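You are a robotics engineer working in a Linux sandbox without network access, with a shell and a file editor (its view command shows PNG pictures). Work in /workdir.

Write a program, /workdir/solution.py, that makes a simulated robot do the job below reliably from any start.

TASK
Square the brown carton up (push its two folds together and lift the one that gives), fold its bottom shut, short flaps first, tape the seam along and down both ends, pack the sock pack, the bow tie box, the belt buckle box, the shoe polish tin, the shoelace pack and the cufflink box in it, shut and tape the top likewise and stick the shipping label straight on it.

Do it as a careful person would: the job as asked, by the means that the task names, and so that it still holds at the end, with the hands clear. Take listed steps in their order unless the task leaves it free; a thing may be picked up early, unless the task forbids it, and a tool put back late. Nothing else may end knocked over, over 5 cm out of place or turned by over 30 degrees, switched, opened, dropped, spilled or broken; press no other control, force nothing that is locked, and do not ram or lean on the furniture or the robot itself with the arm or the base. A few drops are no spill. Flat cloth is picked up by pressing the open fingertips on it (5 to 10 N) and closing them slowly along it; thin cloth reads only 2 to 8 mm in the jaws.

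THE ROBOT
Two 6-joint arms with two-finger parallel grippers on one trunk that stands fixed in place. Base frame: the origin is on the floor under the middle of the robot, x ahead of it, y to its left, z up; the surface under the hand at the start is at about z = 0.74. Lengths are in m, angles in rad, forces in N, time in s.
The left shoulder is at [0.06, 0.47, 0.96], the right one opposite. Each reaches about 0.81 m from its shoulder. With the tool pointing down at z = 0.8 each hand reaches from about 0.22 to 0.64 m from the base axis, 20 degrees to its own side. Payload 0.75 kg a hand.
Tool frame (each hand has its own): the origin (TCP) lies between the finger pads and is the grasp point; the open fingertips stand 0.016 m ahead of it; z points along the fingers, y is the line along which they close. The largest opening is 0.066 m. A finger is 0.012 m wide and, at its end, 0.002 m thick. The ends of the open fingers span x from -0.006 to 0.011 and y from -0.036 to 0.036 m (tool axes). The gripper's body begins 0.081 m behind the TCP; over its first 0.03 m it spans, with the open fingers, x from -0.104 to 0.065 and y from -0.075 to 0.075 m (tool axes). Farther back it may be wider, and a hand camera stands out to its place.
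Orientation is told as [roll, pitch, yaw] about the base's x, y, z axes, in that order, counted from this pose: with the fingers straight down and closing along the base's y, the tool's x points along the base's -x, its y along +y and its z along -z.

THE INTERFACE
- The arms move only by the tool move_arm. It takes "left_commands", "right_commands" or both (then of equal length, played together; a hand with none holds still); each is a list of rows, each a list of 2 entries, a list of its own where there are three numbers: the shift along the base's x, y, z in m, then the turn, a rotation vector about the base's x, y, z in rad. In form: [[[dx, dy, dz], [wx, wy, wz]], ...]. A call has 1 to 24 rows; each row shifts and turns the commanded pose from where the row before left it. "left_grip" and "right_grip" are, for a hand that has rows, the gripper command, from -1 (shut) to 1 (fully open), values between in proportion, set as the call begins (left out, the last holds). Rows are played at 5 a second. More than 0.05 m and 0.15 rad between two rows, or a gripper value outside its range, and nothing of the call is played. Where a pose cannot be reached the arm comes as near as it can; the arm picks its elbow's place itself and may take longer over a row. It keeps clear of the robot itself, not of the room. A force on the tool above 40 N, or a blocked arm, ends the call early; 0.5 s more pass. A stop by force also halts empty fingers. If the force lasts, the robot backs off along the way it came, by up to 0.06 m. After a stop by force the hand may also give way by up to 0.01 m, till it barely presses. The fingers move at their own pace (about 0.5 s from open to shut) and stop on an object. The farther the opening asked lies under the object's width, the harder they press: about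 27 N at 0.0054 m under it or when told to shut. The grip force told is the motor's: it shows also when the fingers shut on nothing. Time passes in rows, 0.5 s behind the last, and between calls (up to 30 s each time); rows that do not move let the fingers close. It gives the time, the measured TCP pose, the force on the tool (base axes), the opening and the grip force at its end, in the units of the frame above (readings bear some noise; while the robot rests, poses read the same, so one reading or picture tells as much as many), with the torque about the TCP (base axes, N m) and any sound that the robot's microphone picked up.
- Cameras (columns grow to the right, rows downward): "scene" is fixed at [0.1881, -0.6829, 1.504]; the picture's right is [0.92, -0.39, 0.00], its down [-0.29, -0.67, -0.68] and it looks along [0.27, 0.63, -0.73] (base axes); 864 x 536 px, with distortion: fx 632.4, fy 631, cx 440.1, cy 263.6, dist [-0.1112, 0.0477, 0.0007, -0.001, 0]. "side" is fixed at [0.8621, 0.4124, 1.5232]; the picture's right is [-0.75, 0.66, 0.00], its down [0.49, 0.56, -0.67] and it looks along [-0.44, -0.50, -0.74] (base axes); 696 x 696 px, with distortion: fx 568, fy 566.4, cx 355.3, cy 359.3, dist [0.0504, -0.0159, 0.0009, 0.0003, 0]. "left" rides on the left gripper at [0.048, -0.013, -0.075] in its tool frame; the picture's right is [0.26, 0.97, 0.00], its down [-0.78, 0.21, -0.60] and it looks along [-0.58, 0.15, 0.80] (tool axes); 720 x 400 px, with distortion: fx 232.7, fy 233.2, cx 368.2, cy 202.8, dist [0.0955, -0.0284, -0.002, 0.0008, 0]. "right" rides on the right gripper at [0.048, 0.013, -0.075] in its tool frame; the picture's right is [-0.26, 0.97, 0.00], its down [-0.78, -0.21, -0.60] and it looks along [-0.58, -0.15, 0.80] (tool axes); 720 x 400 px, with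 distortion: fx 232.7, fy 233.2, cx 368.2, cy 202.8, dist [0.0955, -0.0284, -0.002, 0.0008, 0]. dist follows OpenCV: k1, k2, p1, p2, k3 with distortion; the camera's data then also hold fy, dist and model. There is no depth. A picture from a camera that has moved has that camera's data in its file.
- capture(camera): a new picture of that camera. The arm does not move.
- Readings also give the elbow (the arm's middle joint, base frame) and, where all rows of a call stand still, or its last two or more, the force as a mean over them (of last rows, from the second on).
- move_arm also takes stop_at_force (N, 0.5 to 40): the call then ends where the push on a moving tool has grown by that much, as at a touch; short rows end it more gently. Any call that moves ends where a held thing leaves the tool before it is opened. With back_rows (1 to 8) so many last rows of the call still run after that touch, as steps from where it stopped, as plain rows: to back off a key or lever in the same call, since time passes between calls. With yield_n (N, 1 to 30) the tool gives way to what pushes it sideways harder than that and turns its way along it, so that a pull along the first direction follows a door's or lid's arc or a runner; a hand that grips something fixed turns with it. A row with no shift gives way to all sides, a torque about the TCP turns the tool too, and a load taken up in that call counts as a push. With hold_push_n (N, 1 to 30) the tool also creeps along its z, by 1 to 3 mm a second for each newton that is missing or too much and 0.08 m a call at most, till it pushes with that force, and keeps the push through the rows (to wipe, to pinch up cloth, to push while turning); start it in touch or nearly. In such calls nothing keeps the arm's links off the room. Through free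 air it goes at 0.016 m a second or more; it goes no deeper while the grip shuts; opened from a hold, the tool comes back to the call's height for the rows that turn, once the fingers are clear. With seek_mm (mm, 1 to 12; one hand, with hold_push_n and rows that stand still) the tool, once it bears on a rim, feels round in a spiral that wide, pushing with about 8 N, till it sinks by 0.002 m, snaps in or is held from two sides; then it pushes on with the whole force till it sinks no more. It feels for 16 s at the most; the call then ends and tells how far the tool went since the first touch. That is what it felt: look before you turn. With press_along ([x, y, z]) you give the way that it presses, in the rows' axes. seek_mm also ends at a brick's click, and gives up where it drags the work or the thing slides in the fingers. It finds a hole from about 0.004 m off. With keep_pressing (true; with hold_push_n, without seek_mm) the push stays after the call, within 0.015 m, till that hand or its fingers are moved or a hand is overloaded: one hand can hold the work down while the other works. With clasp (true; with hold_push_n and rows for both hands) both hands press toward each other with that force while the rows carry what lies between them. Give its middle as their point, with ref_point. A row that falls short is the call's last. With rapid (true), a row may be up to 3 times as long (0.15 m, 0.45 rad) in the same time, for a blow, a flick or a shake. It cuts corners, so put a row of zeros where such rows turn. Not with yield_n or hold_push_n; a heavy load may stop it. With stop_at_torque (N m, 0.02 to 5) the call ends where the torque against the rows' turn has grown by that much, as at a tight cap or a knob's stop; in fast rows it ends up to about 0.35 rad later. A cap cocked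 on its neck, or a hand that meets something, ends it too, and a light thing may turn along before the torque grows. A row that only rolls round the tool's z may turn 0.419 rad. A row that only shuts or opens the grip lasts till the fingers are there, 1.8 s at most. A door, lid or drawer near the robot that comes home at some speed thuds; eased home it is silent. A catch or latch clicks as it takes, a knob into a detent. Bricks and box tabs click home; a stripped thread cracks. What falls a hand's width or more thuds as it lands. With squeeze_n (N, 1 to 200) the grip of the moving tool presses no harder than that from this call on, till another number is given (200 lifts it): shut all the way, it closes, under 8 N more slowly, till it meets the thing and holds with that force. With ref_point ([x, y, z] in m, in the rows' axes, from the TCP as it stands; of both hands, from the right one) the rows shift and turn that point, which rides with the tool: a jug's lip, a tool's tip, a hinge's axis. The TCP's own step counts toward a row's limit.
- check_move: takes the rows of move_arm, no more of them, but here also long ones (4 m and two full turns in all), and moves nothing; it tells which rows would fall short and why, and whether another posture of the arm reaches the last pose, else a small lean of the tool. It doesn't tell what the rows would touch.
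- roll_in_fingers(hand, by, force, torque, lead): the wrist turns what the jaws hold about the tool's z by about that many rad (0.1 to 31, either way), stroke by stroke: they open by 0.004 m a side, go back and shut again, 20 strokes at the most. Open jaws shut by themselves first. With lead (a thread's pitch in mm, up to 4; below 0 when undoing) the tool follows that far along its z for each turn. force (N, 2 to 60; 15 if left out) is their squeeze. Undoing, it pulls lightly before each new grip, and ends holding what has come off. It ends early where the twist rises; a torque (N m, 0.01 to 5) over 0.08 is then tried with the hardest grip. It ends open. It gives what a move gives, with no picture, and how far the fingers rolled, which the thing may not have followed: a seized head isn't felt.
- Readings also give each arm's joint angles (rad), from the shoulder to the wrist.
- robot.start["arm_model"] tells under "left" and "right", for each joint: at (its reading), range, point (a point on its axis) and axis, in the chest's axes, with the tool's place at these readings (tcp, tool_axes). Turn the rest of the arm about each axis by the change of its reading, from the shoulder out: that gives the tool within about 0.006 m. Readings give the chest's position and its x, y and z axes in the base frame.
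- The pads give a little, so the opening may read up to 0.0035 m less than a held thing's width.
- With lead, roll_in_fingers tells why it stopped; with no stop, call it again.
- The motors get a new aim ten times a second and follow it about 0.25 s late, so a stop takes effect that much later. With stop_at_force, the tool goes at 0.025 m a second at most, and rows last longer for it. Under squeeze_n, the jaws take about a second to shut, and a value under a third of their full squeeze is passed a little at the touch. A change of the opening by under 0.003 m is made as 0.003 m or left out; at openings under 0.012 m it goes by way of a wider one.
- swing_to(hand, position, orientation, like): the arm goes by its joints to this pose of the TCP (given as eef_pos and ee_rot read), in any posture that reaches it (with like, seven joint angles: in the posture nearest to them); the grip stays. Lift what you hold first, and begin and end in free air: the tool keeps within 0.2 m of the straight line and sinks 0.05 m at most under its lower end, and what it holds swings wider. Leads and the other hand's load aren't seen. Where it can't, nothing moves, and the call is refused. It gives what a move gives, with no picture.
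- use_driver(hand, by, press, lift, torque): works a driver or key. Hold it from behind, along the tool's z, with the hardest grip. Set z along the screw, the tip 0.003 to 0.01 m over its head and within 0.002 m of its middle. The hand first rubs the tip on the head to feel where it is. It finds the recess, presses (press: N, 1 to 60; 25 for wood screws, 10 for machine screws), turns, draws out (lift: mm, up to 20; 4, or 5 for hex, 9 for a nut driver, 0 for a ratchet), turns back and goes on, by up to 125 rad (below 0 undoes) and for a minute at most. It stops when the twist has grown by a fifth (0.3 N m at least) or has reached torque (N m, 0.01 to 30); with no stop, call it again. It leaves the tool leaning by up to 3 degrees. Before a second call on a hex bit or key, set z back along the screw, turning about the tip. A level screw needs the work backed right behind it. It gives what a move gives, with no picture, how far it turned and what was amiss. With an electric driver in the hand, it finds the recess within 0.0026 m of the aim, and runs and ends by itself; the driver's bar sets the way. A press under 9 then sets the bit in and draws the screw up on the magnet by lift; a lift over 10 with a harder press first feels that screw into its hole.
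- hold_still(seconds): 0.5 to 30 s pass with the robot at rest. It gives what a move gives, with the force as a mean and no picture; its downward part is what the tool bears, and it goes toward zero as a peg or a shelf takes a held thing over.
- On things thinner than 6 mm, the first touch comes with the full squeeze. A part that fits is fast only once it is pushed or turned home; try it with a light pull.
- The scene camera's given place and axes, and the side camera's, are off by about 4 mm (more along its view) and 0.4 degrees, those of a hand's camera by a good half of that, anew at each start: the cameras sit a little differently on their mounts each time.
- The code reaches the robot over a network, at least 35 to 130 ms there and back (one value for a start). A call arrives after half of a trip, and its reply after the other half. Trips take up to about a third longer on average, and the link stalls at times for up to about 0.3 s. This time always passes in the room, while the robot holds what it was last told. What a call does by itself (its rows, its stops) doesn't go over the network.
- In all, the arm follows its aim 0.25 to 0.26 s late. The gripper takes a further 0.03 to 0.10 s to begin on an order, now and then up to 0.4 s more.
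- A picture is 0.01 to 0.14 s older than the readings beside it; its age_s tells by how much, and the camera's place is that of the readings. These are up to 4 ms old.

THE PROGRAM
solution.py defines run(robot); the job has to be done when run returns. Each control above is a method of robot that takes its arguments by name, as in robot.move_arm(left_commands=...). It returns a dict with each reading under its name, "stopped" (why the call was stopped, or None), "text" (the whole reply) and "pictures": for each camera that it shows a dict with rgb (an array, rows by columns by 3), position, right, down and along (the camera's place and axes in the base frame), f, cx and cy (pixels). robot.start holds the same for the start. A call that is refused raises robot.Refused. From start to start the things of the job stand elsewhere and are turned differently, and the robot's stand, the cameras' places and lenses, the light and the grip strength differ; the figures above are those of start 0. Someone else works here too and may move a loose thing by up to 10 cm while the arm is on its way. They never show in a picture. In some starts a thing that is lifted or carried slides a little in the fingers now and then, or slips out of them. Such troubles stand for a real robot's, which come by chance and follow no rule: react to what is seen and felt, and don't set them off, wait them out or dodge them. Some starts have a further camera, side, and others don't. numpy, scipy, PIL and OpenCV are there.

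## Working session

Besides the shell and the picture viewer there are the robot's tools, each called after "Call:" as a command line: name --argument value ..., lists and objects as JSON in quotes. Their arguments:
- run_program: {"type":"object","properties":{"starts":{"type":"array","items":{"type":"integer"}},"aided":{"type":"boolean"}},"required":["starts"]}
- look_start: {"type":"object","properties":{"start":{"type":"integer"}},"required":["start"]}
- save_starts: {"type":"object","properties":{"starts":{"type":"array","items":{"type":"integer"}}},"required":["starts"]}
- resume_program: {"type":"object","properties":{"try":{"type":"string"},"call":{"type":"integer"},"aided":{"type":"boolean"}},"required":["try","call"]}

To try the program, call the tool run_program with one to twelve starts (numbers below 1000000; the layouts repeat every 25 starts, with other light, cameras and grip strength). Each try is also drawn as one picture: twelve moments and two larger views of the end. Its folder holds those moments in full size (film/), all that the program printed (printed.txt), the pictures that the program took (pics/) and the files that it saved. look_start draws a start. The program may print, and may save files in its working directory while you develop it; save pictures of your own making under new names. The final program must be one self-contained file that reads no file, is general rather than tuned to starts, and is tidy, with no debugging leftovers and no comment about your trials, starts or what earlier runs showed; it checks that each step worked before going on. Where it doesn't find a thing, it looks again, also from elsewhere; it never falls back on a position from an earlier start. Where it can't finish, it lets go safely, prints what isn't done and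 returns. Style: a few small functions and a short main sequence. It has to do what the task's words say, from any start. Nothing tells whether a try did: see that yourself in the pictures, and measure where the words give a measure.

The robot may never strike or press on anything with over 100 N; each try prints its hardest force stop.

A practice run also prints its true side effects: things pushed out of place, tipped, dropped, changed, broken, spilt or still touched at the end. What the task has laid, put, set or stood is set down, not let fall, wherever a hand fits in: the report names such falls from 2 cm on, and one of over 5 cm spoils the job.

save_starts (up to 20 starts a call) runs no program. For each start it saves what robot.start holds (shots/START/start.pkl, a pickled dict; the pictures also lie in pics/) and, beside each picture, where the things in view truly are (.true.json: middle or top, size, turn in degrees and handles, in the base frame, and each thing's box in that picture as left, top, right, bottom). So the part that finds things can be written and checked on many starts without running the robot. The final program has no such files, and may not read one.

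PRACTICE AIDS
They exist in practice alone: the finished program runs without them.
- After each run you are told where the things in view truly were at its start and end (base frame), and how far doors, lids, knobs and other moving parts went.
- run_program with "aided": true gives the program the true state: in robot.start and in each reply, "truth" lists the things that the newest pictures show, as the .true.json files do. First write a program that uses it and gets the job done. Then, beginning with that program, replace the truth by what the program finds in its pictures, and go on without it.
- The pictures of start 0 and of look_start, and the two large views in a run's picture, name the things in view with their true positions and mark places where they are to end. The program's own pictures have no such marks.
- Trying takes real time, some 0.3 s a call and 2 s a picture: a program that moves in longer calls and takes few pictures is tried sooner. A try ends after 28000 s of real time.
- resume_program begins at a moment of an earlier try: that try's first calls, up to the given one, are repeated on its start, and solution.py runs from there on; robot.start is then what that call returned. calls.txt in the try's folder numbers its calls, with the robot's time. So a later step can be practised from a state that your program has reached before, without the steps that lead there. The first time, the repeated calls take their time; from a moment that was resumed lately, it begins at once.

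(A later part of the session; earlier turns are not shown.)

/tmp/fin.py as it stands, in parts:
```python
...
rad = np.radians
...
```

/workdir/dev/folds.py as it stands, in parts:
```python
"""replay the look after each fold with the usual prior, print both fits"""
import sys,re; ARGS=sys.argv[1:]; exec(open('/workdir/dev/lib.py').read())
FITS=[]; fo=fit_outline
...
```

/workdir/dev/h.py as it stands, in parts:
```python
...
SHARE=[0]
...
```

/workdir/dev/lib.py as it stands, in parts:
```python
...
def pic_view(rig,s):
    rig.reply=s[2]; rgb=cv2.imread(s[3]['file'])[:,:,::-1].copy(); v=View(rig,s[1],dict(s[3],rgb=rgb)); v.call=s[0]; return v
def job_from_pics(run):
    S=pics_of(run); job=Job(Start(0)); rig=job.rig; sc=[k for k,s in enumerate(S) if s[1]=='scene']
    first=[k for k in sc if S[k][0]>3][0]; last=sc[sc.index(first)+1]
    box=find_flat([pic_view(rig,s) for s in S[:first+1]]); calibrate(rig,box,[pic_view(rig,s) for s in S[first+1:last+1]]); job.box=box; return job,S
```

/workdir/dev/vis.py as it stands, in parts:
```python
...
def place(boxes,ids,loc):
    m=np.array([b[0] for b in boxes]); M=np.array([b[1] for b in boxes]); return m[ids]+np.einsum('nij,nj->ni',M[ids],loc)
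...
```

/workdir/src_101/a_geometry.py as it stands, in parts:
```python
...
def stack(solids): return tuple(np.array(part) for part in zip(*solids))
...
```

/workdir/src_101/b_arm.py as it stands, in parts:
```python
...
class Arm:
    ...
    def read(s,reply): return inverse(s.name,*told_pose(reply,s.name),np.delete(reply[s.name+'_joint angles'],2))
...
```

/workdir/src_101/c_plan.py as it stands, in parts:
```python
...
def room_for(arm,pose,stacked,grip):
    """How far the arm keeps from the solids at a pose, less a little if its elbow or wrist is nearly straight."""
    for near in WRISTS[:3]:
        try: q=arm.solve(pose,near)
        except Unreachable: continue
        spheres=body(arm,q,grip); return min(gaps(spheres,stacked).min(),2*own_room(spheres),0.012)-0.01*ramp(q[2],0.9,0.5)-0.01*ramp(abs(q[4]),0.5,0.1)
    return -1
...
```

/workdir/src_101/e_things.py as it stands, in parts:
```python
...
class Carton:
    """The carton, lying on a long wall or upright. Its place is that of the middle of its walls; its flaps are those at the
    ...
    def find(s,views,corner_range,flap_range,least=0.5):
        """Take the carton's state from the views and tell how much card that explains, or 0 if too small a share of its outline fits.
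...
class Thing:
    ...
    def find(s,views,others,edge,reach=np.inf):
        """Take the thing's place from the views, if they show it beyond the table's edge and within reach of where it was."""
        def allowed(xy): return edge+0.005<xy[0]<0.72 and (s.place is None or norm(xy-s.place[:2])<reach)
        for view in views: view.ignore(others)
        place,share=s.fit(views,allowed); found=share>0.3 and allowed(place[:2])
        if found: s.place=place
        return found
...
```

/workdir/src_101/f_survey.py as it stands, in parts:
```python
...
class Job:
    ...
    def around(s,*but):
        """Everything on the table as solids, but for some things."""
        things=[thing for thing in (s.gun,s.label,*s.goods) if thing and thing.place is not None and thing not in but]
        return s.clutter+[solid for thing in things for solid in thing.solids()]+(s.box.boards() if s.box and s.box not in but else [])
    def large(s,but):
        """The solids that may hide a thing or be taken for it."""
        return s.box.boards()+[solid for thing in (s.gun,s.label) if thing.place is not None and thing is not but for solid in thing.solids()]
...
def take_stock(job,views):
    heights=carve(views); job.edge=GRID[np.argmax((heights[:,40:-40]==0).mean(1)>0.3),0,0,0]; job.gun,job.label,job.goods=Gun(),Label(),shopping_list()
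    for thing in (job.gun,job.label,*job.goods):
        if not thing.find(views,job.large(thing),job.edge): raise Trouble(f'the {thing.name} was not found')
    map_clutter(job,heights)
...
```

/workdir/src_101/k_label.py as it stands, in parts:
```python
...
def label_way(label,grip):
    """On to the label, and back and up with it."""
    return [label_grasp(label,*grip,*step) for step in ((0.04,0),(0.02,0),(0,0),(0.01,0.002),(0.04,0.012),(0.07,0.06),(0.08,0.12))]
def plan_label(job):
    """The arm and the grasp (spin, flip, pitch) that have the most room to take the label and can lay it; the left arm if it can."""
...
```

View /workdir/runs/101_start231/film.png

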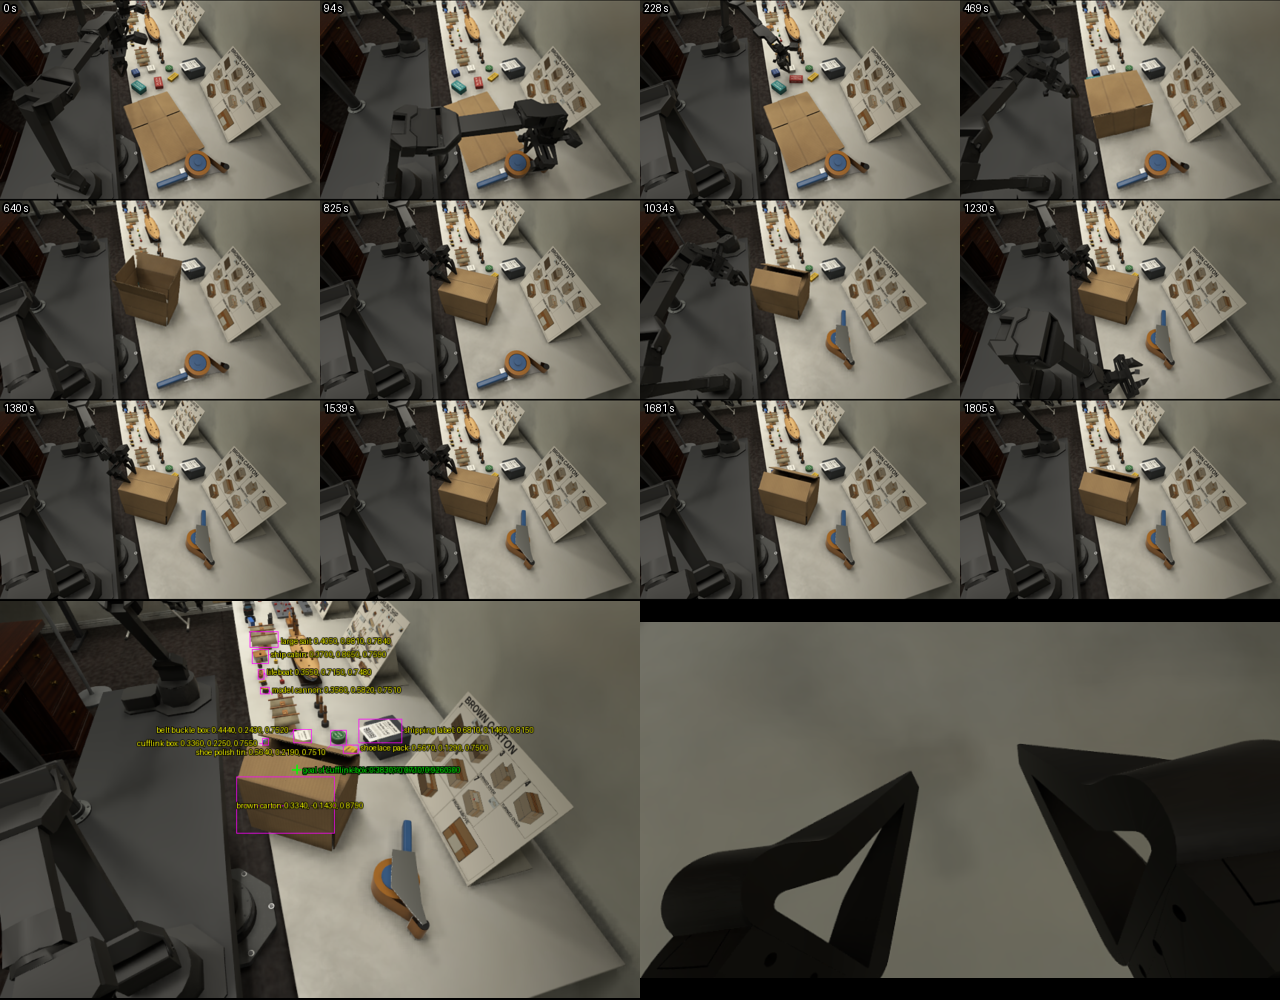

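```bash
cd /workdir; cat dev/pm.py; ls runs/101_start231/pics/*.png | xargs -n1 basename | sort -n | tr '\n' ' ' | sed 's/\.png//g' | cut -c1-3000; echo; head -c 600 runs/101_start231/calls.txt
```

```text
"""pm RUN A B cam cols w [x0 y0 x1 y1]: montage of a run's pictures"""
import sys,glob,os,cv2,numpy as np
run,a,b,cam,cols,w=sys.argv[1],int(sys.argv[2]),int(sys.argv[3]),sys.argv[4],int(sys.argv[5]),int(sys.argv[6]); crop=list(map(int,sys.argv[7:11]))
d=sorted(glob.glob(f'/workdir/runs/{run}*'))[-1]; ims=[]
for f in sorted(glob.glob(d+'/pics/*.png'),key=lambda f:int(os.path.basename(f).split('_')[0])):
    n,name=os.path.basename(f)[:-4].split('_')
    if a<=int(n)<=b and name in cam.split(','):
        im=cv2.imread(f)
        if crop: im=im[crop[1]:crop[3],crop[0]:crop[2]]
        h=ims[0].shape[0] if ims else int(w*im.shape[0]/im.shape[1]); im=cv2.resize((255*(im/255.)**0.8).astype(np.uint8),(w,h),interpolation=cv2.INTER_AREA); cv2.putText(im,n+name[0],(4,16),0,0.55,(0,255,255),2); ims.append(im)
while len(ims)%cols: ims.append(ims[0]*0)
cv2.imwrite('/workdir/v/m.png',np.vstack([np.hstack(ims[i:i+cols]) for i in range(0,len(ims),cols)])); print(len(ims))
000_left 000_right 000_scene 000_side 001_scene 002_left 003_right 010_scene 013_right 015_right 018_right 020_right 023_right 025_right 028_right 035_left 038_left 040_left 042_left 045_left 047_left 050_left 054_scene 057_right 059_right 064_left 066_left 069_left 071_left 074_left 076_left 078_left 081_left 083_left 086_left 088_left 092_left 099_left 100_scene 118_left 119_scene 124_left 125_scene 133_left 134_scene 136_left 137_scene 157_left 158_scene 179_right 182_right 185_scene 201_right 204_right 207_scene 213_scene 214_left 215_right 243_left 245_left 250_right 252_right 255_scene 260_scene 261_left 262_right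 277_left 279_left 284_right 286_right 290_scene 293_scene 294_left 295_right 317_left 319_left 324_right 326_right 330_scene 339_scene 340_left 341_right 368_left 370_left 374_right 376_right 379_scene 384_scene 385_left 386_right 406_left 408_left 413_right 415_right 418_scene 428_scene 429_left 430_right 434_right 435_scene 444_scene 445_left 501_right 502_scene 505_right 507_right 509_right 511_right 513_right 515_right 517_right 519_right 521_right 524_right 527_right 530_right 533_right 535_right 537_right 539_right 541_left 543_left 548_right 550_right 553_scene 554_scene 557_left 562_right 567_right 569_right 572_left 574_left 580_right 590_scene 591_left 592_right 607_left 609_left 614_right 616_right 619_scene 629_scene 630_left 631_right 635_right 636_scene 639_right 641_right 643_right 645_right 647_right 649_right 651_right 653_right 655_right 657_right 660_right 663_right 667_right 669_right 671_right 673_right 680_left 682_left 687_right 689_right 692_scene 701_scene 702_left 703_right 706_right 707_scene 710_right 712_right 714_right 716_right 718_right 720_right 722_right 724_right 726_right 728_right 731_right 734_right 737_right 739_right 742_right 744_right 751_left 753_left 758_right 760_right 763_scene 772_scene 773_left 774_right 777_right 778_scene 781_right 783_right 785_right 787_right 789_right 791_right 793_right 795_right 797_right 799_right 802_right 805_right 808_right 810_right 812_right 815_right 822_left 824_left 829_right 831_right 834_scene 843_scene 844_left 845_right 848_right 849_scene 852_right 854_right 856_right 858_right 860_right 862_right 864_right 866_right 868_right 870_right 873_right 876_right 879_right 881_right 883_right 885_right 

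1 0.2 s capture
2 0.3 s capture
3 0.5 s capture
4 1.6 s swing_to
5 6.5 s move_arm
6 7.4 s swing_to
7 12.7 s move_arm
8 12.9 s capture
9 17.9 s move_arm
10 18.1 s capture
11 22.2 s move_arm
12 22.4 s capture
13 25.1 s move_arm
14 25.2 s capture
15 29.2 s move_arm
16 29.4 s capture
17 32.7 s move_arm
18 32.8 s capture
19 35.5 s move_arm
20 35.7 s capture
21 38.3 s move_arm
22 38.5 s capture
23 44.0 s move_arm
24 48.6 s move_arm
25 54.1 s move_arm
26 56.3 s move_arm
27 56.5 s capture
28 60.4 s move_arm
29 60.5 s capture
30 62.8 s move_arm
31 63.0 s capture
32 65.3 s move_arm
33 65.4 s capture
34 
```

```bash
cd /workdir && python3 dev/pm.py 101_start231 428 507 scene,left,right 3 480; sed -n 405,490p runs/101_start231/calls.txt | tr '\n' ';' | sed 's/move_arm/m/g;s/ s / /g' ; ls runs/101_start231 runs/101_start231/film
```

```text
12
405 861.4 m;406 861.6 capture;407 861.8 capture;408 863.5 m;409 864.6 m;410 865.5 m;411 867.0 m;412 867.8 m;413 868.7 m;414 869.6 m;415 870.5 m;416 871.4 m;417 872.2 m;418 873.1 m;419 874.0 m;420 874.9 m;421 875.7 m;422 876.6 m;423 877.6 m;424 878.5 m;425 879.3 m;426 880.2 m;427 881.1 m;428 881.9 m;429 882.8 m;430 883.6 m;431 884.5 m;432 885.4 m;433 886.4 m;434 887.4 m;435 888.6 m;436 889.5 m;437 890.3 m;438 891.3 m;439 892.2 m;440 893.2 m;441 894.3 m;442 895.2 m;443 896.0 m;444 897.0 m;445 897.9 m;446 899.0 m;447 900.0 m;448 901.0 m;449 901.9 m;450 903.6 m;451 906.0 m;452 907.9 m;453 909.0 swing_to;454 914.4 m;455 916.1 m;456 917.8 swing_to;457 923.3 m;458 924.9 m;459 927.2 m;460 928.9 m;461 930.2 m;462 930.4 capture;463 930.6 capture;464 935.1 m;465 940.6 m;466 940.7 capture;467 944.2 m;468 944.4 capture;469 949.5 m;470 949.6 capture;471 953.1 m;472 953.3 capture;473 956.7 m;474 956.9 capture;475 960.5 m;476 960.6 capture;477 966.9 m;478 967.0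 capture;479 970.5 m;480 970.7 capture;481 976.2 m;482 976.4 capture;483 979.8 m;484 980.0 capture;485 985.0 m;486 986.7 m;487 986.8 capture;488 990.0 m;489 991.0 m;490 991.2 capture;runs/101_start231:
calls.txt
film
film.png
pics
printed.txt
solution.py

runs/101_start231/film:
00_0s.png
01_94s.png
02_228s.png
03_469s.png
04_640s.png
05_825s.png
06_1034s.png
07_1230s.png
08_1380s.png
09_1539s.png
10_1681s.png
11_1805s.png
```

View /workdir/v/m.png

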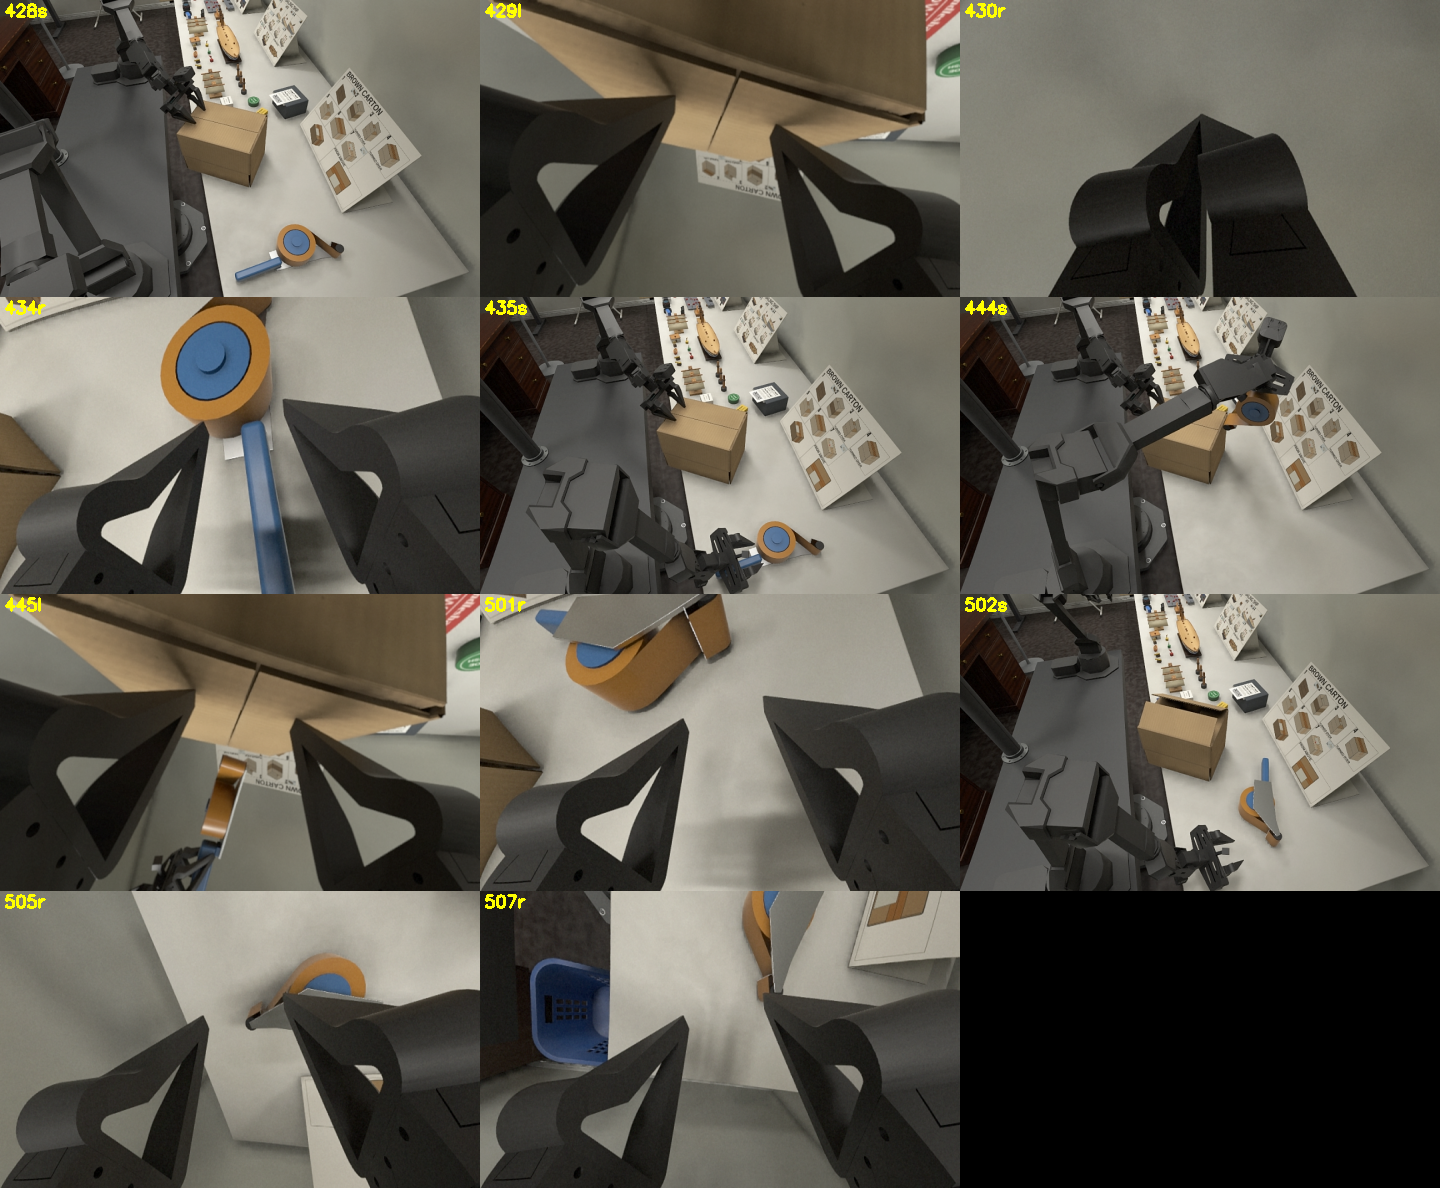

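```bash
cd /workdir && ls runs/101_start227/pics/*.png | xargs -n1 basename | sort -n | tr '\n' ' ' | sed 's/\.png//g;s/_left/l/g;s/_right/r/g;s/_scene/s/g' | tail -c 1300; echo; sed -n 1,200p src/j_tape.py | sed -n '/^def lay_tape/,/^def shows_tape/p'
```

```text
07s 416s 417l 418r 444l 446l 451r 453r 456s 461s 462l 463r 483l 485l 489r 491r 495s 505s 506l 507r 510r 511s 520s 521l 599r 600s 602l 604l 609r 611r 614s 615s 618l 623r 632s 633l 634r 656l 658l 664r 666r 668s 673s 674l 675r 688l 690l 694r 696r 699s 702s 703l 704r 724l 726l 731r 733r 736s 741l 742s 757s 758l 759r 768l 769s 781l 782s 784l 785s 800s 801l 802r 811l 812s 827s 828l 829r 838l 839s 853s 854l 855r 864l 865s 879s 880l 881r 890l 891s 905s 906l 907r 914l 916l 921r 923r 926s 933s 934l 935r 961l 963l 967r 969r 972s 977s 978l 979r 999l 1001l 1005r 1007r 1010s 1020s 1021l 1022r 1025r 1026s 1035s 1036l 1110r 1111s 1113l 1115l 1120r 1122r 1125s 1126s 1129l 1135r 1139l 1141l 1142s 1148l 1150l 1155r 1157r 1160s 1162l 1164l 1165s 1169l 1171l 1176r 1178r 1181s 1183l 1185l 1186s 1202s 1203l 1204r 1273l 1275l 1279r 1281r 1285s 1287r 1289r 1291s 1293l 1295l 1296s 1314s 1315l 1316r 1384l 1386l 1390r 1392r 1395s 1397r 1399r 1401s 1403l 1405l 1406s 1418s 1419l 1420r 1490l 1492l 1496r 1498r 1501s 1503r 1505r 1507s 1511l 1513l 1518r 1520r 1523s 1525l 1527l 1528s 1544s 1545l 1546r 1613l 1615l 1619r 1621r 1624s 1626r 1628r 1630s 1632l 1634l 1635s 1652s 1653l 1654r 1722l 1724l 1728r 1730r 1733s 1735r 1737r 1740s 1742l 1744l 1745s 1764s 1765l 1766r 1832l 1834l 1838r 1840r 1843s 1845r 1847r 1850s 
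def lay_tape(job):
    """Roll one strip up the far end wall, along the seam and down the near end wall, and snap it off there."""
    rig=job.rig; right=rig.right; box=job.box; K=rz(box.place[2]); seat=Seat(right)
    def at(*where): return seat.over(box,*where)
    travel(rig,right,[at(-END-0.03,0.03,-8),*tape_way(seat,box)],job.around(job.gun))
    if not rig.left.in_step: raise Trouble('the hold on the flaps was lost')
    seat=measure_seat(rig)
    if not right.can_track(tape_way(seat,box)): raise Unreachable('the seam is out of reach')
    rig.steer(right=[at(-END-0.03,-0.02,-8),at(-END-0.03,-TAIL,-8),at(-END-0.02,-TAIL,-8)]); right.widest=rig.width(right)+0.005
    laid=roll_up(rig,at,K@Y) and roll_down(job,at,K@Y); right.widest=1; brace(rig,NO_PUSH)
    if not laid: lift_off(rig,right)
    p,M=right.pose(); rig.go(right=(p+K@[-0.085,0.01,0.085],M)); lift_hold(job)
def shows_tape(view,point,across,normal):
```

View /workdir/runs/101_start227/film.png

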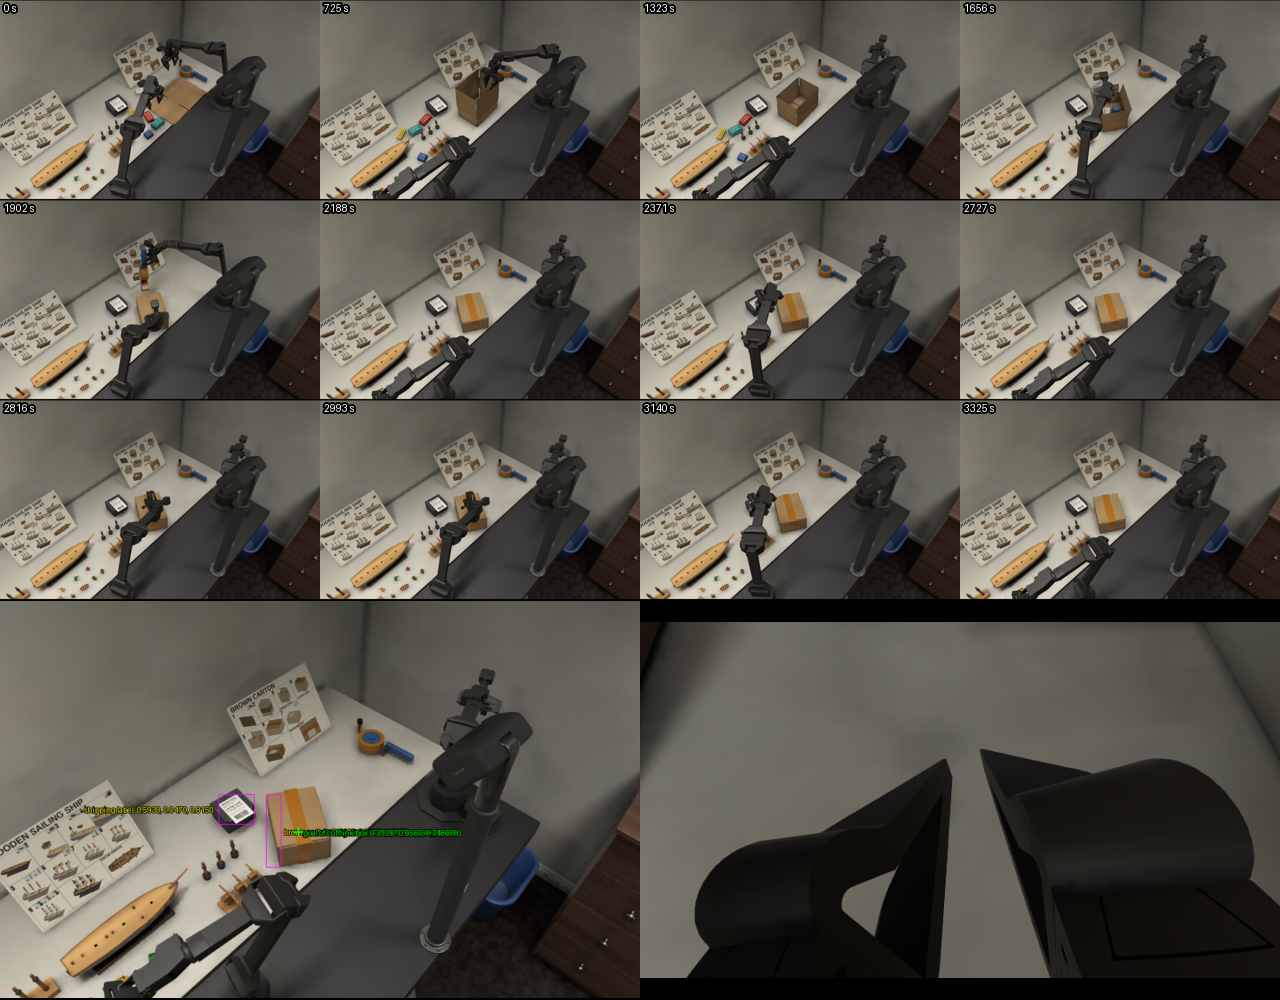

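```bash
cd /workdir && python3 dev/pm.py 101_start227 1183 1316 scene,left,right 3 480
```

```text
21
```

View /workdir/v/m.png

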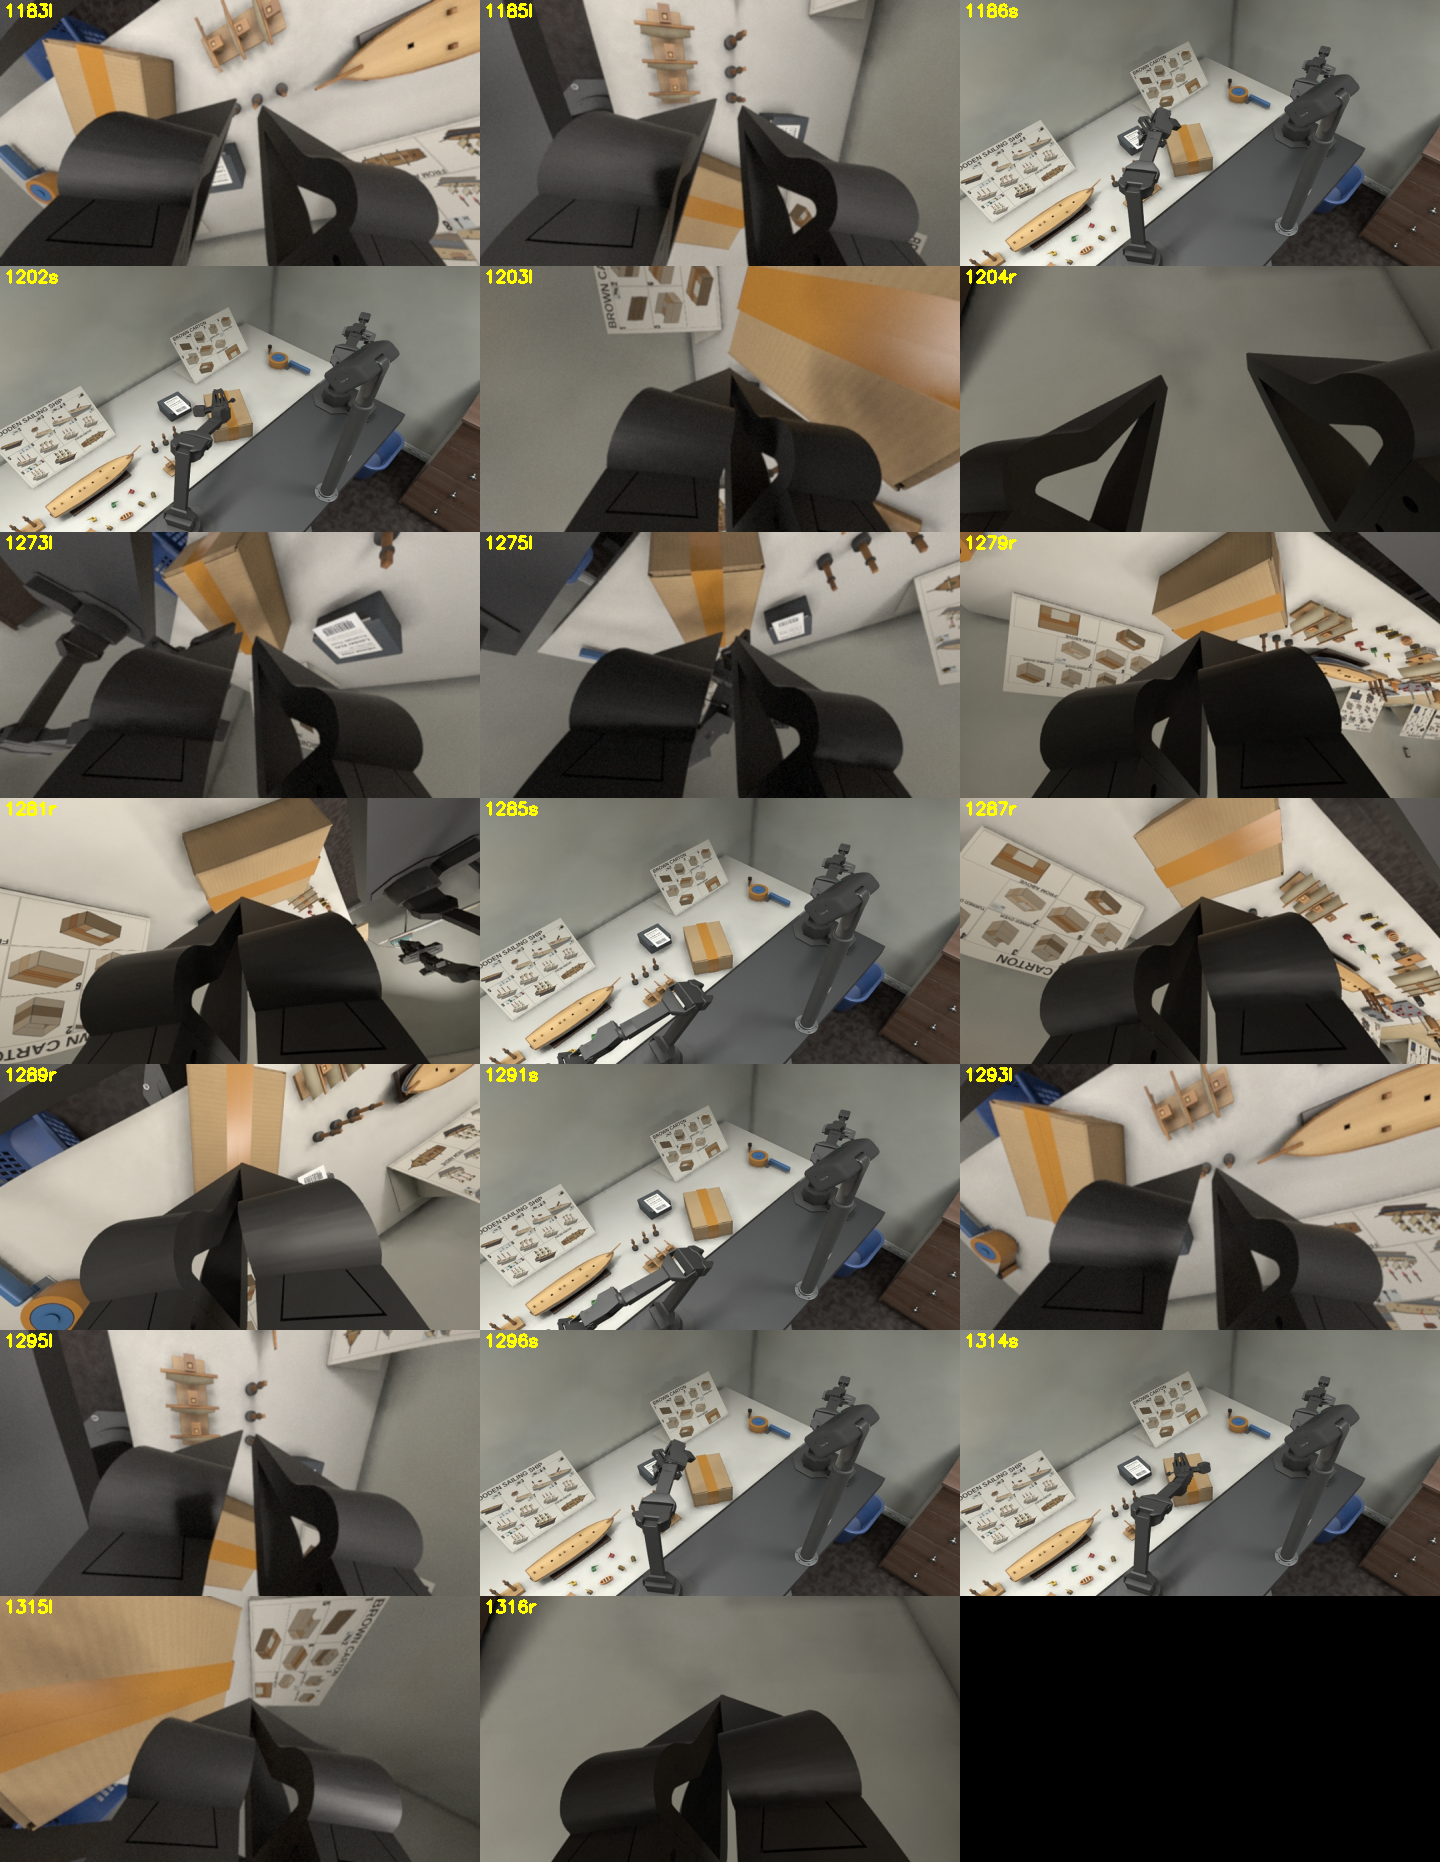

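```bash
cd /workdir && cat src/d_vision.py | sed -n '1,60p' | cut -c1-260; sed -n '/^def look/,$p' src/d_vision.py
```

```text
SECTION='Seeing'
NOTE="Paints: hue and its spread (degrees), then the ranges of saturation and of brightness against the table's."
CARD=(32,10,0.2,1.1,0.12,9); BLUE=(212,8,0.3,1.1,0.12,9); ORANGE=(33,7,0.53,1.1,0.12,9); WHITE=(0,180,-1,0.14,1.03,9); DARK=(0,180,-1,1.1,-1,0.5)
LIGHT=(0,180,-1,0.2,0.7,9); PRINT='grey print on a light ground'
def table_grey(rgb,usual=None):
    """The colour that the grey table has in a picture. It is tinted like its usual colour in that camera, or else like the dark robot."""
    def tint(colours): return np.log(colours)@[[1,1],[0,-2],[-1,1]]
    some=cv2.GaussianBlur(rgb,(0,0),0.7)[::4,::4].reshape(-1,3)+2.; green=some[:,1]
    cast=np.median(tint(some[(green>25)&(green<70)]),0) if usual is None else tint(usual); grey=some[(np.abs(tint(some)-cast)<[0.25,0.16]).all(1)&(green>70)]
    if len(grey)<100: return np.float32([150,146,137]) if usual is None else usual
    return np.float32(np.median(grey[grey[:,1]>=np.percentile(grey[:,1],60)],0))
class View:
    """A picture, and where its camera was once the errors of the arm and of the mount are allowed for."""
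    def __init__(s,rig,name,picture):
        s.name=name; s.rgb=picture['rgb']; s.grey=table_grey(s.rgb,rig.greys[name]); s.size=np.array(s.rgb.shape[1::-1]); s.maps={}
        s.focus=np.array([picture['f'],picture.get('fy',picture['f'])]); s.centre=np.array([picture['cx'],picture['cy']]); s.dist=np.array(picture.get('dist',[0]*5),float)
        s.mount=np.array(picture['position']),tool(picture['along'],np.array(picture['down'])); s.arm=rig.arms.get(name)
        if s.arm: p,M=told_pose(rig.reply,name); s.q=s.arm.read(rig.reply); s.mount=(s.mount[0]-p)@M,M.T@s.mount[1]
        s.correct(s.arm.errors if s.arm else rig.scene_errors); s.ignore([])
    def correct(s,errors):
        p,M=s.arm.pose(s.q,errors) if s.arm else (np.zeros(3),np.eye(3))
        s.position=p+M@(s.mount[0]+errors[-6:-3]); s.axes=M@rv(errors[-3:])@s.mount[1]; return s
    def project(s,points):
        local=(np.atleast_2d(points)-s.position)@s.axes; x,y=local[:,:2].T/local[:,2]; k1,k2,p1,p2,k3=s.dist; r=np.minimum(x*x+y*y,3); g=1+k1*r+k2*r*r+k3*r**3
        return np.column_stack([x*g+2*p1*x*y+p2*(r+2*x*x),y*g+p1*(r+2*y*y)+2*p2*x*y])*s.focus+s.centre
    def sees(s,points):
        ahead=(points-s.position)@s.axes[:,2]>0.02; return ahead&(np.abs(s.project(points)-s.size/2)<s.size/2-4).all(1)
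    def rays(s,pixels):
        flat=((pixels-s.centre)/s.focus).reshape(-1,1,2); flat=cv2.undistortPointsIter(flat,np.eye(3),s.dist,None,None,(3,30,1e-8))[:,0]
        return np.column_stack([flat,np.ones(len(flat))])@s.axes.T
    def sample(s,picture,points): return ndimage.map_coordinates(picture,s.project(points).T[::-1],order=1)
    def colour(s): return (cv2.GaussianBlur(s.rgb.astype(np.float32),(0,0),0.7)+2)/s.grey
    def hsv(s):
        """Hue, saturation, and brightness against that of the table near by."""
        hue,saturation,value=cv2.split(cv2.cvtColor(s.colour(),cv2.COLOR_RGB2HSV)); grey=((saturation<0.12)&(value>0.55))[::4,::4]; coarse=value[::4,::4]; level=1
        for limit in (0.45,0.2,0.12,0.08):
            weight=np.float32(grey&(np.abs(coarse/level-1)<limit)); level=(ndimage.gaussian_filter(weight*coarse,14)+0.01)/(ndimage.gaussian_filter(weight,14)+0.01)
        return hue,saturation,value/cv2.resize(level,value.shape[::-1])
    def likeness(s,paint):
        """How much each pixel speaks for (up to 100) or against (down to -100) a paint; the dark robot and gleams say nothing."""
        if paint not in s.maps:
            hue,saturation,value=s.hsv()
            def disc(size): return cv2.getStructuringElement(cv2.MORPH_ELLIPSE,[2*round(size*s.focus[0]/max(s.position[2]-TABLE,0.1)/2)+3]*2)
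            def closed(picture,size): return cv2.morphologyEx(picture,cv2.MORPH_CLOSE,disc(size))
            if paint==PRINT:
                ground=closed(value,0.005); plain=cv2.erode(ramp(saturation,0.2,0.14)*ramp(value,0.25,0.35),np.ones((5,5)))
                ink=(ground-value)*ramp(ground,0.8,0.9)*plain; like=closed(ramp(ink/np.maximum(cv2.dilate(ink,disc(0.03)),0.2),0.25,0.45),0.021)
            else:
                shade,spread,pale,deep,dim,bright=paint; like=ramp(np.abs(wrap(hue-shade,360)),spread+5,spread)*ramp(np.minimum(value-dim,bright-value),-0.03,0.03)
                like=closed(like*ramp(np.minimum(saturation-pale,deep-saturation),-0.05,0.05),0.003)
            mute=((value<0.42)|(value>0.7)&ndimage.binary_fill_holes(like>0.5))*ramp(saturation,0.35,0.25)
            s.maps=dict(list(s.maps.items())[-1:]); s.maps[paint]=np.int8(100*(like-(1-like)*(1-mute)))
        return s.maps[paint]
    def card_edges(s):
        """A map whose steps are the carton's outline, and where the robot hides that outline."""
        if 'edges' not in s.maps:
            colour=s.colour(); red,green,blue=cv2.split(np.log(colour)); value=colour.max(2)
            card=ramp(red-blue,0.1,0.4)*ramp(np.abs(green-0.6*red-0.4*blue),0.22,0.14); dark=((value<0.42)&(card<0.6))|(value<0.16)
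            s.maps['edges']=np.uint8(255*np.maximum(card,ramp(value,0.55,0.25))),cv2.dilate(cv2.morphologyEx(dark.astype(np.uint8),cv2.MORPH_OPEN,np.ones((7,7))),np.ones((5,5)))
        return s.maps['edges']
def look(rig,arm,target,stands,solids):
    """Views of a target from some stands (back, aside, above, roll), moved along the line of sight where need be."""
    ahead=unit((target-shoulder(arm.name))*[1,1,0]); views=[]
    for back,aside,above,roll in stands:
        for more in (0,0.04,-0.04,0.08,-0.08,0.12,-0.12,0.16,0.2,0.25,0.3,0.35):
            eye=np.minimum(target-ahead*(back+more)+np.cross(Z,ahead)*aside+Z*above,[0.54,1,2])
            try:
                q=arm.solve(view_pose(arm,target,eye,roll),WRISTS[0])
                if q[2]>0.8 and min(gaps(body(arm,q),stack(ROOM+solids)).min(),own_room(body(arm,q))+0.012)>0.02: travel(rig,arm,q,solids); views.append(rig.shoot(arm.name)); break
            except Unreachable: continue
    return views
```

```bash
cd /workdir && cat > /tmp/l227.py <<'E'
exec(open('/workdir/dev/lib.py').read())
job,S=job_from_pics('101_start227'); rig=job.rig; print(np.round(rig.left.errors*1000),np.round(rig.right.errors*1000),np.round(rig.scene_errors*1000))
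sc=[k for k,s in enumerate(S) if s[1]=='scene']; first=[k for k in sc if S[k][0]>3][0]
end=sc[sc.index(first)+2]; views=[pic_view(rig,s) for s in S[first+1:end-1]]; print([v.call for v in views])
take_stock(job,views); print('label',job.label.place,deg(job.label.place[2]),'edge',job.edge)
job.goods=[]; job.box=Carton([0.392,-0.056,rad(56)],True,True); job.box.flaps[:]=90
pickle.dump((rig.left.errors,rig.right.errors,rig.scene_errors,job.label.place,job.gun.place,job.clutter,job.edge),open('/tmp/j227.pkl','wb'))
for calls in ((1183,1185,1186),(1293,1295,1296),(1403,1405,1406),(1525,1527,1528),(1632,1634,1635),(1742,1744,1745)):
    V=[pic_view(rig,s) for s in S if s[0] in calls]; ok=job.label.find(V,job.large(job.label),job.edge,0.14); print(calls,ok,SHARE[0],job.label.place,deg(job.label.place[2]))
    arm,grip=plan_label(job); print(arm.name,deg(grip[0]),grip[1],deg(grip[2]),[round(1000*room_for(arm,p,stack(job.around(job.label)),-0.3)) for p in label_way(job.label,grip)])
E
OMP_NUM_THREADS=1 timeout 550 python3 /tmp/l227.py
```

```text
[ -7.  -5.  -2.  43.   0. -39.   2.  -2.  -3.  -3.  -0.   2.   1.  -1.   1.  -3.  -3.   0.] [  4.   2.   6. -20.  41.  -1.   6.  -5.   2.   2.  -1.   1.  -2.   0.   2.   3.  -5.  -0.] [-2.  4.  4. -5. -0. -2.]
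[13, 16, 18, 21, 23, 26, 28, 35, 38, 40, 43, 45, 47, 50, 54, 57, 59, 65, 67, 70, 72, 75, 77, 79, 82, 84, 87, 89, 93]
label [ 0.592  0.042 -0.118] -6.770056862415361 edge 0.23
(1183, 1185, 1186) True 0.78662014 [0.615 0.063 4.576] 262.17198214123624
left 14.999999999999998 -1 18.0 [12, 12, 12, 12, 12, 12, 12]
(1293, 1295, 1296) True 0.9144547 [0.573 0.109 4.435] 254.08100055937902
left 14.999999999999998 -1 18.0 [12, 12, 12, 12, 12, 12, 12]
(1403, 1405, 1406) True 0.9358719 [0.582 0.118 4.342] 248.80554741745942
left 29.999999999999996 -1 18.0 [12, 12, 12, 12, 12, 12, 12]
(1525, 1527, 1528) True 0.92941695 [0.62  0.103 4.247] 243.34820246037387
left 45.0 -1 18.0 [12, 12, 12, 12, 12, 12, 12]
(1632, 1634, 1635) True 0.97239023 [0.578 0.159 4.276] 245.00747760361864
left 29.999999999999996 -1 18.0 [12, 12, 12, 12, 12, 12, 12]
(1742, 1744, 1745) True 0.96959275 [0.577 0.162 4.267] 244.49925338500296
left 29.999999999999996 -1 18.0 [12, 12, 12, 12, 12, 12, 12]
```

```bash
cd /workdir && sed -n '61,200p' src/d_vision.py | sed '/^def look/,$d' | cut -c1-300
```

```text
    def mask(s,hulls):
        """The picture of some convex hulls, and the slices of the whole picture that it covers."""
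        shapes=[np.clip(s.project(points),-2000,2000) for points in hulls if ((points-s.position)@s.axes[:,2]).min()>0.01] or [np.full((3,2),-9.)]
        low=np.clip(np.vstack(shapes).min(0).astype(int)-1,0,s.size-1); high=np.clip(np.vstack(shapes).max(0).astype(int)+3,low+1,s.size); mask=np.zeros((high-low)[::-1],np.uint8)
        for shape in shapes: cv2.fillConvexPoly(mask,cv2.convexHull(((shape-low)*16).astype(np.int32)),255,cv2.LINE_AA,4)
        return mask/np.float32(255),np.s_[low[1]:high[1],low[0]:high[0]]
    def ignore(s,solids):
        """From now on, leave out the pixels in which these solids show."""
        mask,window=s.mask(map(corners,solids)); s.heed=np.ones(s.size[::-1],bool); s.heed[window]=mask<0.5
    def blobs(s,paint,height,least,most):
        """Where the patches of a paint with an area between least and most lie, if they are that high above the table."""
        _,_,stats,middles=cv2.connectedComponentsWithStats((s.likeness(paint)*s.heed>20).astype(np.uint8))
        rays=s.rays(np.nan_to_num(middles)); depth=(TABLE+height-s.position[2])/rays[:,2]; points=s.position+rays*depth[:,None]; area=stats[:,4]*(depth/s.focus[0])**2
        return list(points[(depth>0)&(area>least)&(area<most)&(points[:,0]>0.2)&(points[:,0]<0.8)&(np.abs(points[:,1])<0.75),:2][:20])
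    def cover(s,paint,hulls,weight=1):
        """Sum of a paint's likeness over the picture of some convex hulls, and the area of that picture; a weight of -1 cuts a hole."""
        mask,window=s.mask(hulls); like=s.likeness(paint)[window]*s.heed[window]*mask; return weight*like.sum()/100,weight*np.abs(like).sum()/100
def drum(middle,radius,half): return np.array([[radius*np.cos(a),radius*np.sin(a),z] for a in np.arange(24)*np.pi/12 for z in (-half,half)])+middle
def agreement(views,parts):
    """How many more pixels speak for the parts (paint, hulls) than against them, and that as a share."""
    score,area=np.sum([view.cover(*part) for view in views for part in parts],0); return score,score/max(area,100)
def match(views,model,guesses,steps,keep=2):
    """The parameters near the best guesses at which a model's parts fit the views best, and how well they fit the clearest views."""
    def cost(x): return -agreement(views,model(x))[0]
    found=[minimize(cost,x,method='Nelder-Mead',options=dict(initial_simplex=np.vstack([x,x+np.diag(steps)]),xatol=0.04*min(steps),fatol=5,maxfev=60*len(x))) for x in sorted(map(np.array,guesses),key=cost)[:keep]]
    if not found: return None,-1
    x=min(found,key=lambda result:result.fun).x; return x,agreement(sorted(views,key=lambda view:agreement([view],model(x)))[-4:],model(x))[1]
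def struck(view,pixels,solids):
    """Whether the rays through some pixels meet any of the solids."""
    rays=view.rays(pixels); hit=np.zeros(len(rays),bool)
    for middle,M,half in solids:
        way=rays@M+1e-12; start=(view.position-middle)@M; enter=((-np.sign(way)*half-start)/way).max(1)
        hit|=(enter>0)&(enter<((np.sign(way)*half-start)/way).min(1))
    return hit
def points_on(solids,which,local):
    middles,axes,_=stack(solids); return middles[which]+np.einsum('nij,nj->ni',axes[which],local)
def outline(view,solids):
    """Points on the outline of some boards: which board, where on it, the pixel, and the outward normal."""
    samples=[]
    for k,(_,_,half) in enumerate(solids):
        for axis in (0,1):
            shares=np.linspace(-1,1,int(half[axis]/0.004)+2)[1:-1]
            samples+=[[k,*half*np.insert([a,b],axis,share),axis] for a in (-1.,1.) for b in (-1,1) for share in shares]
    samples=np.array(samples); samples=samples[view.sees(points_on(solids,samples[:,0].astype(int),samples[:,1:4]))]; which,local=samples[:,0].astype(int),samples[:,1:4]
    if not len(which): return which,local,np.zeros((0,2)),np.zeros((0,2))
    pixels=view.project(points_on(solids,which,local)); along=view.project(points_on(solids,which,local+0.001*np.eye(3)[samples[:,4].astype(int)]))-pixels
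    normals=along[:,::-1]*[1,-1]/(norm(along)[:,None]+1e-9); ahead,behind=(struck(view,pixels+side*normals,solids) for side in (0.3,-0.3))
    normals[ahead]*=-1; keep=(ahead!=behind)&~struck(view,pixels+4*normals,solids)
    return which[keep],local[keep],pixels[keep],normals[keep]
def seek_edges(view,pixels,normals,reach):
    """For each pixel: whether it is in sight, whether the card ends within reach along its normal, and where."""
    steps=np.arange(-reach-4,reach+5); line=(pixels[:,None]+steps[None,:,None]*normals[:,None]).transpose(2,0,1)[::-1]; card,hidden=view.card_edges()
    card=ndimage.map_coordinates(card,line,float,order=1,mode='nearest')/255; hidden=ndimage.map_coordinates(hidden,line,order=0,cval=1)
    fall=ndimage.correlate1d(card,[.25]*4+[0]+[-.25]*4)[:,4:-4]*(1-ndimage.maximum_filter1d(hidden,9)[:,4:-4]); best=(fall-0.25*np.abs(steps[4:-4])/reach).argmax(1)
    weight=np.maximum(-np.diff(card),0)*(np.abs(steps[:-1]+0.5-steps[best+4,None])<2.6); offset=weight@(steps[:-1]+0.5)/(weight.sum(1)+1e-6)
    return hidden[:,reach+4]==0,(fall[np.arange(len(best)),best]>0.5)&(weight.sum(1)>0.3),pixels+offset[:,None]*normals
def fit_outline(guess,sigma,model,reaches):
    """Fit a model, which gives boards and views, to the card's outline; also tells the share of the outline that agrees."""
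    x=guess
    for reach in reaches:
        solids,views=model(x); found=[]; in_sight=0
        for view in views:
            which,local,pixels,normals=outline(view,solids); seen,there,edges=seek_edges(view,pixels,normals,reach)
            found.append((which[there],local[there],edges[there],normals[there])); in_sight+=seen.sum()
        def misses(x):
            solids,views=model(x)
            return np.concatenate([((view.project(points_on(solids,which,local))-edges)*normals).sum(1) for view,(which,local,edges,normals) in zip(views,found)])
        def cost(x):
            miss=misses(x)/max(reach/4,0.8); return np.r_[0.5*np.sign(miss)*np.sqrt(np.log1p(miss**2)),(x-guess)/sigma]
        x=least_squares(cost,x,x_scale=sigma,max_nfev=12).x
    return x,(np.abs(misses(x))<2).sum()/max(in_sight,50)
def view_pose(arm,target,eye,roll):
    """Tool pose whose camera, at the eye, has the target a little above the fingers."""
    M=tool(target-eye,np.cross(Z,target-shoulder(arm.name)))@rz(roll)@ry(0.3); return eye-M@[0.048,0.013*SIDE[arm.name],-0.075],M
```

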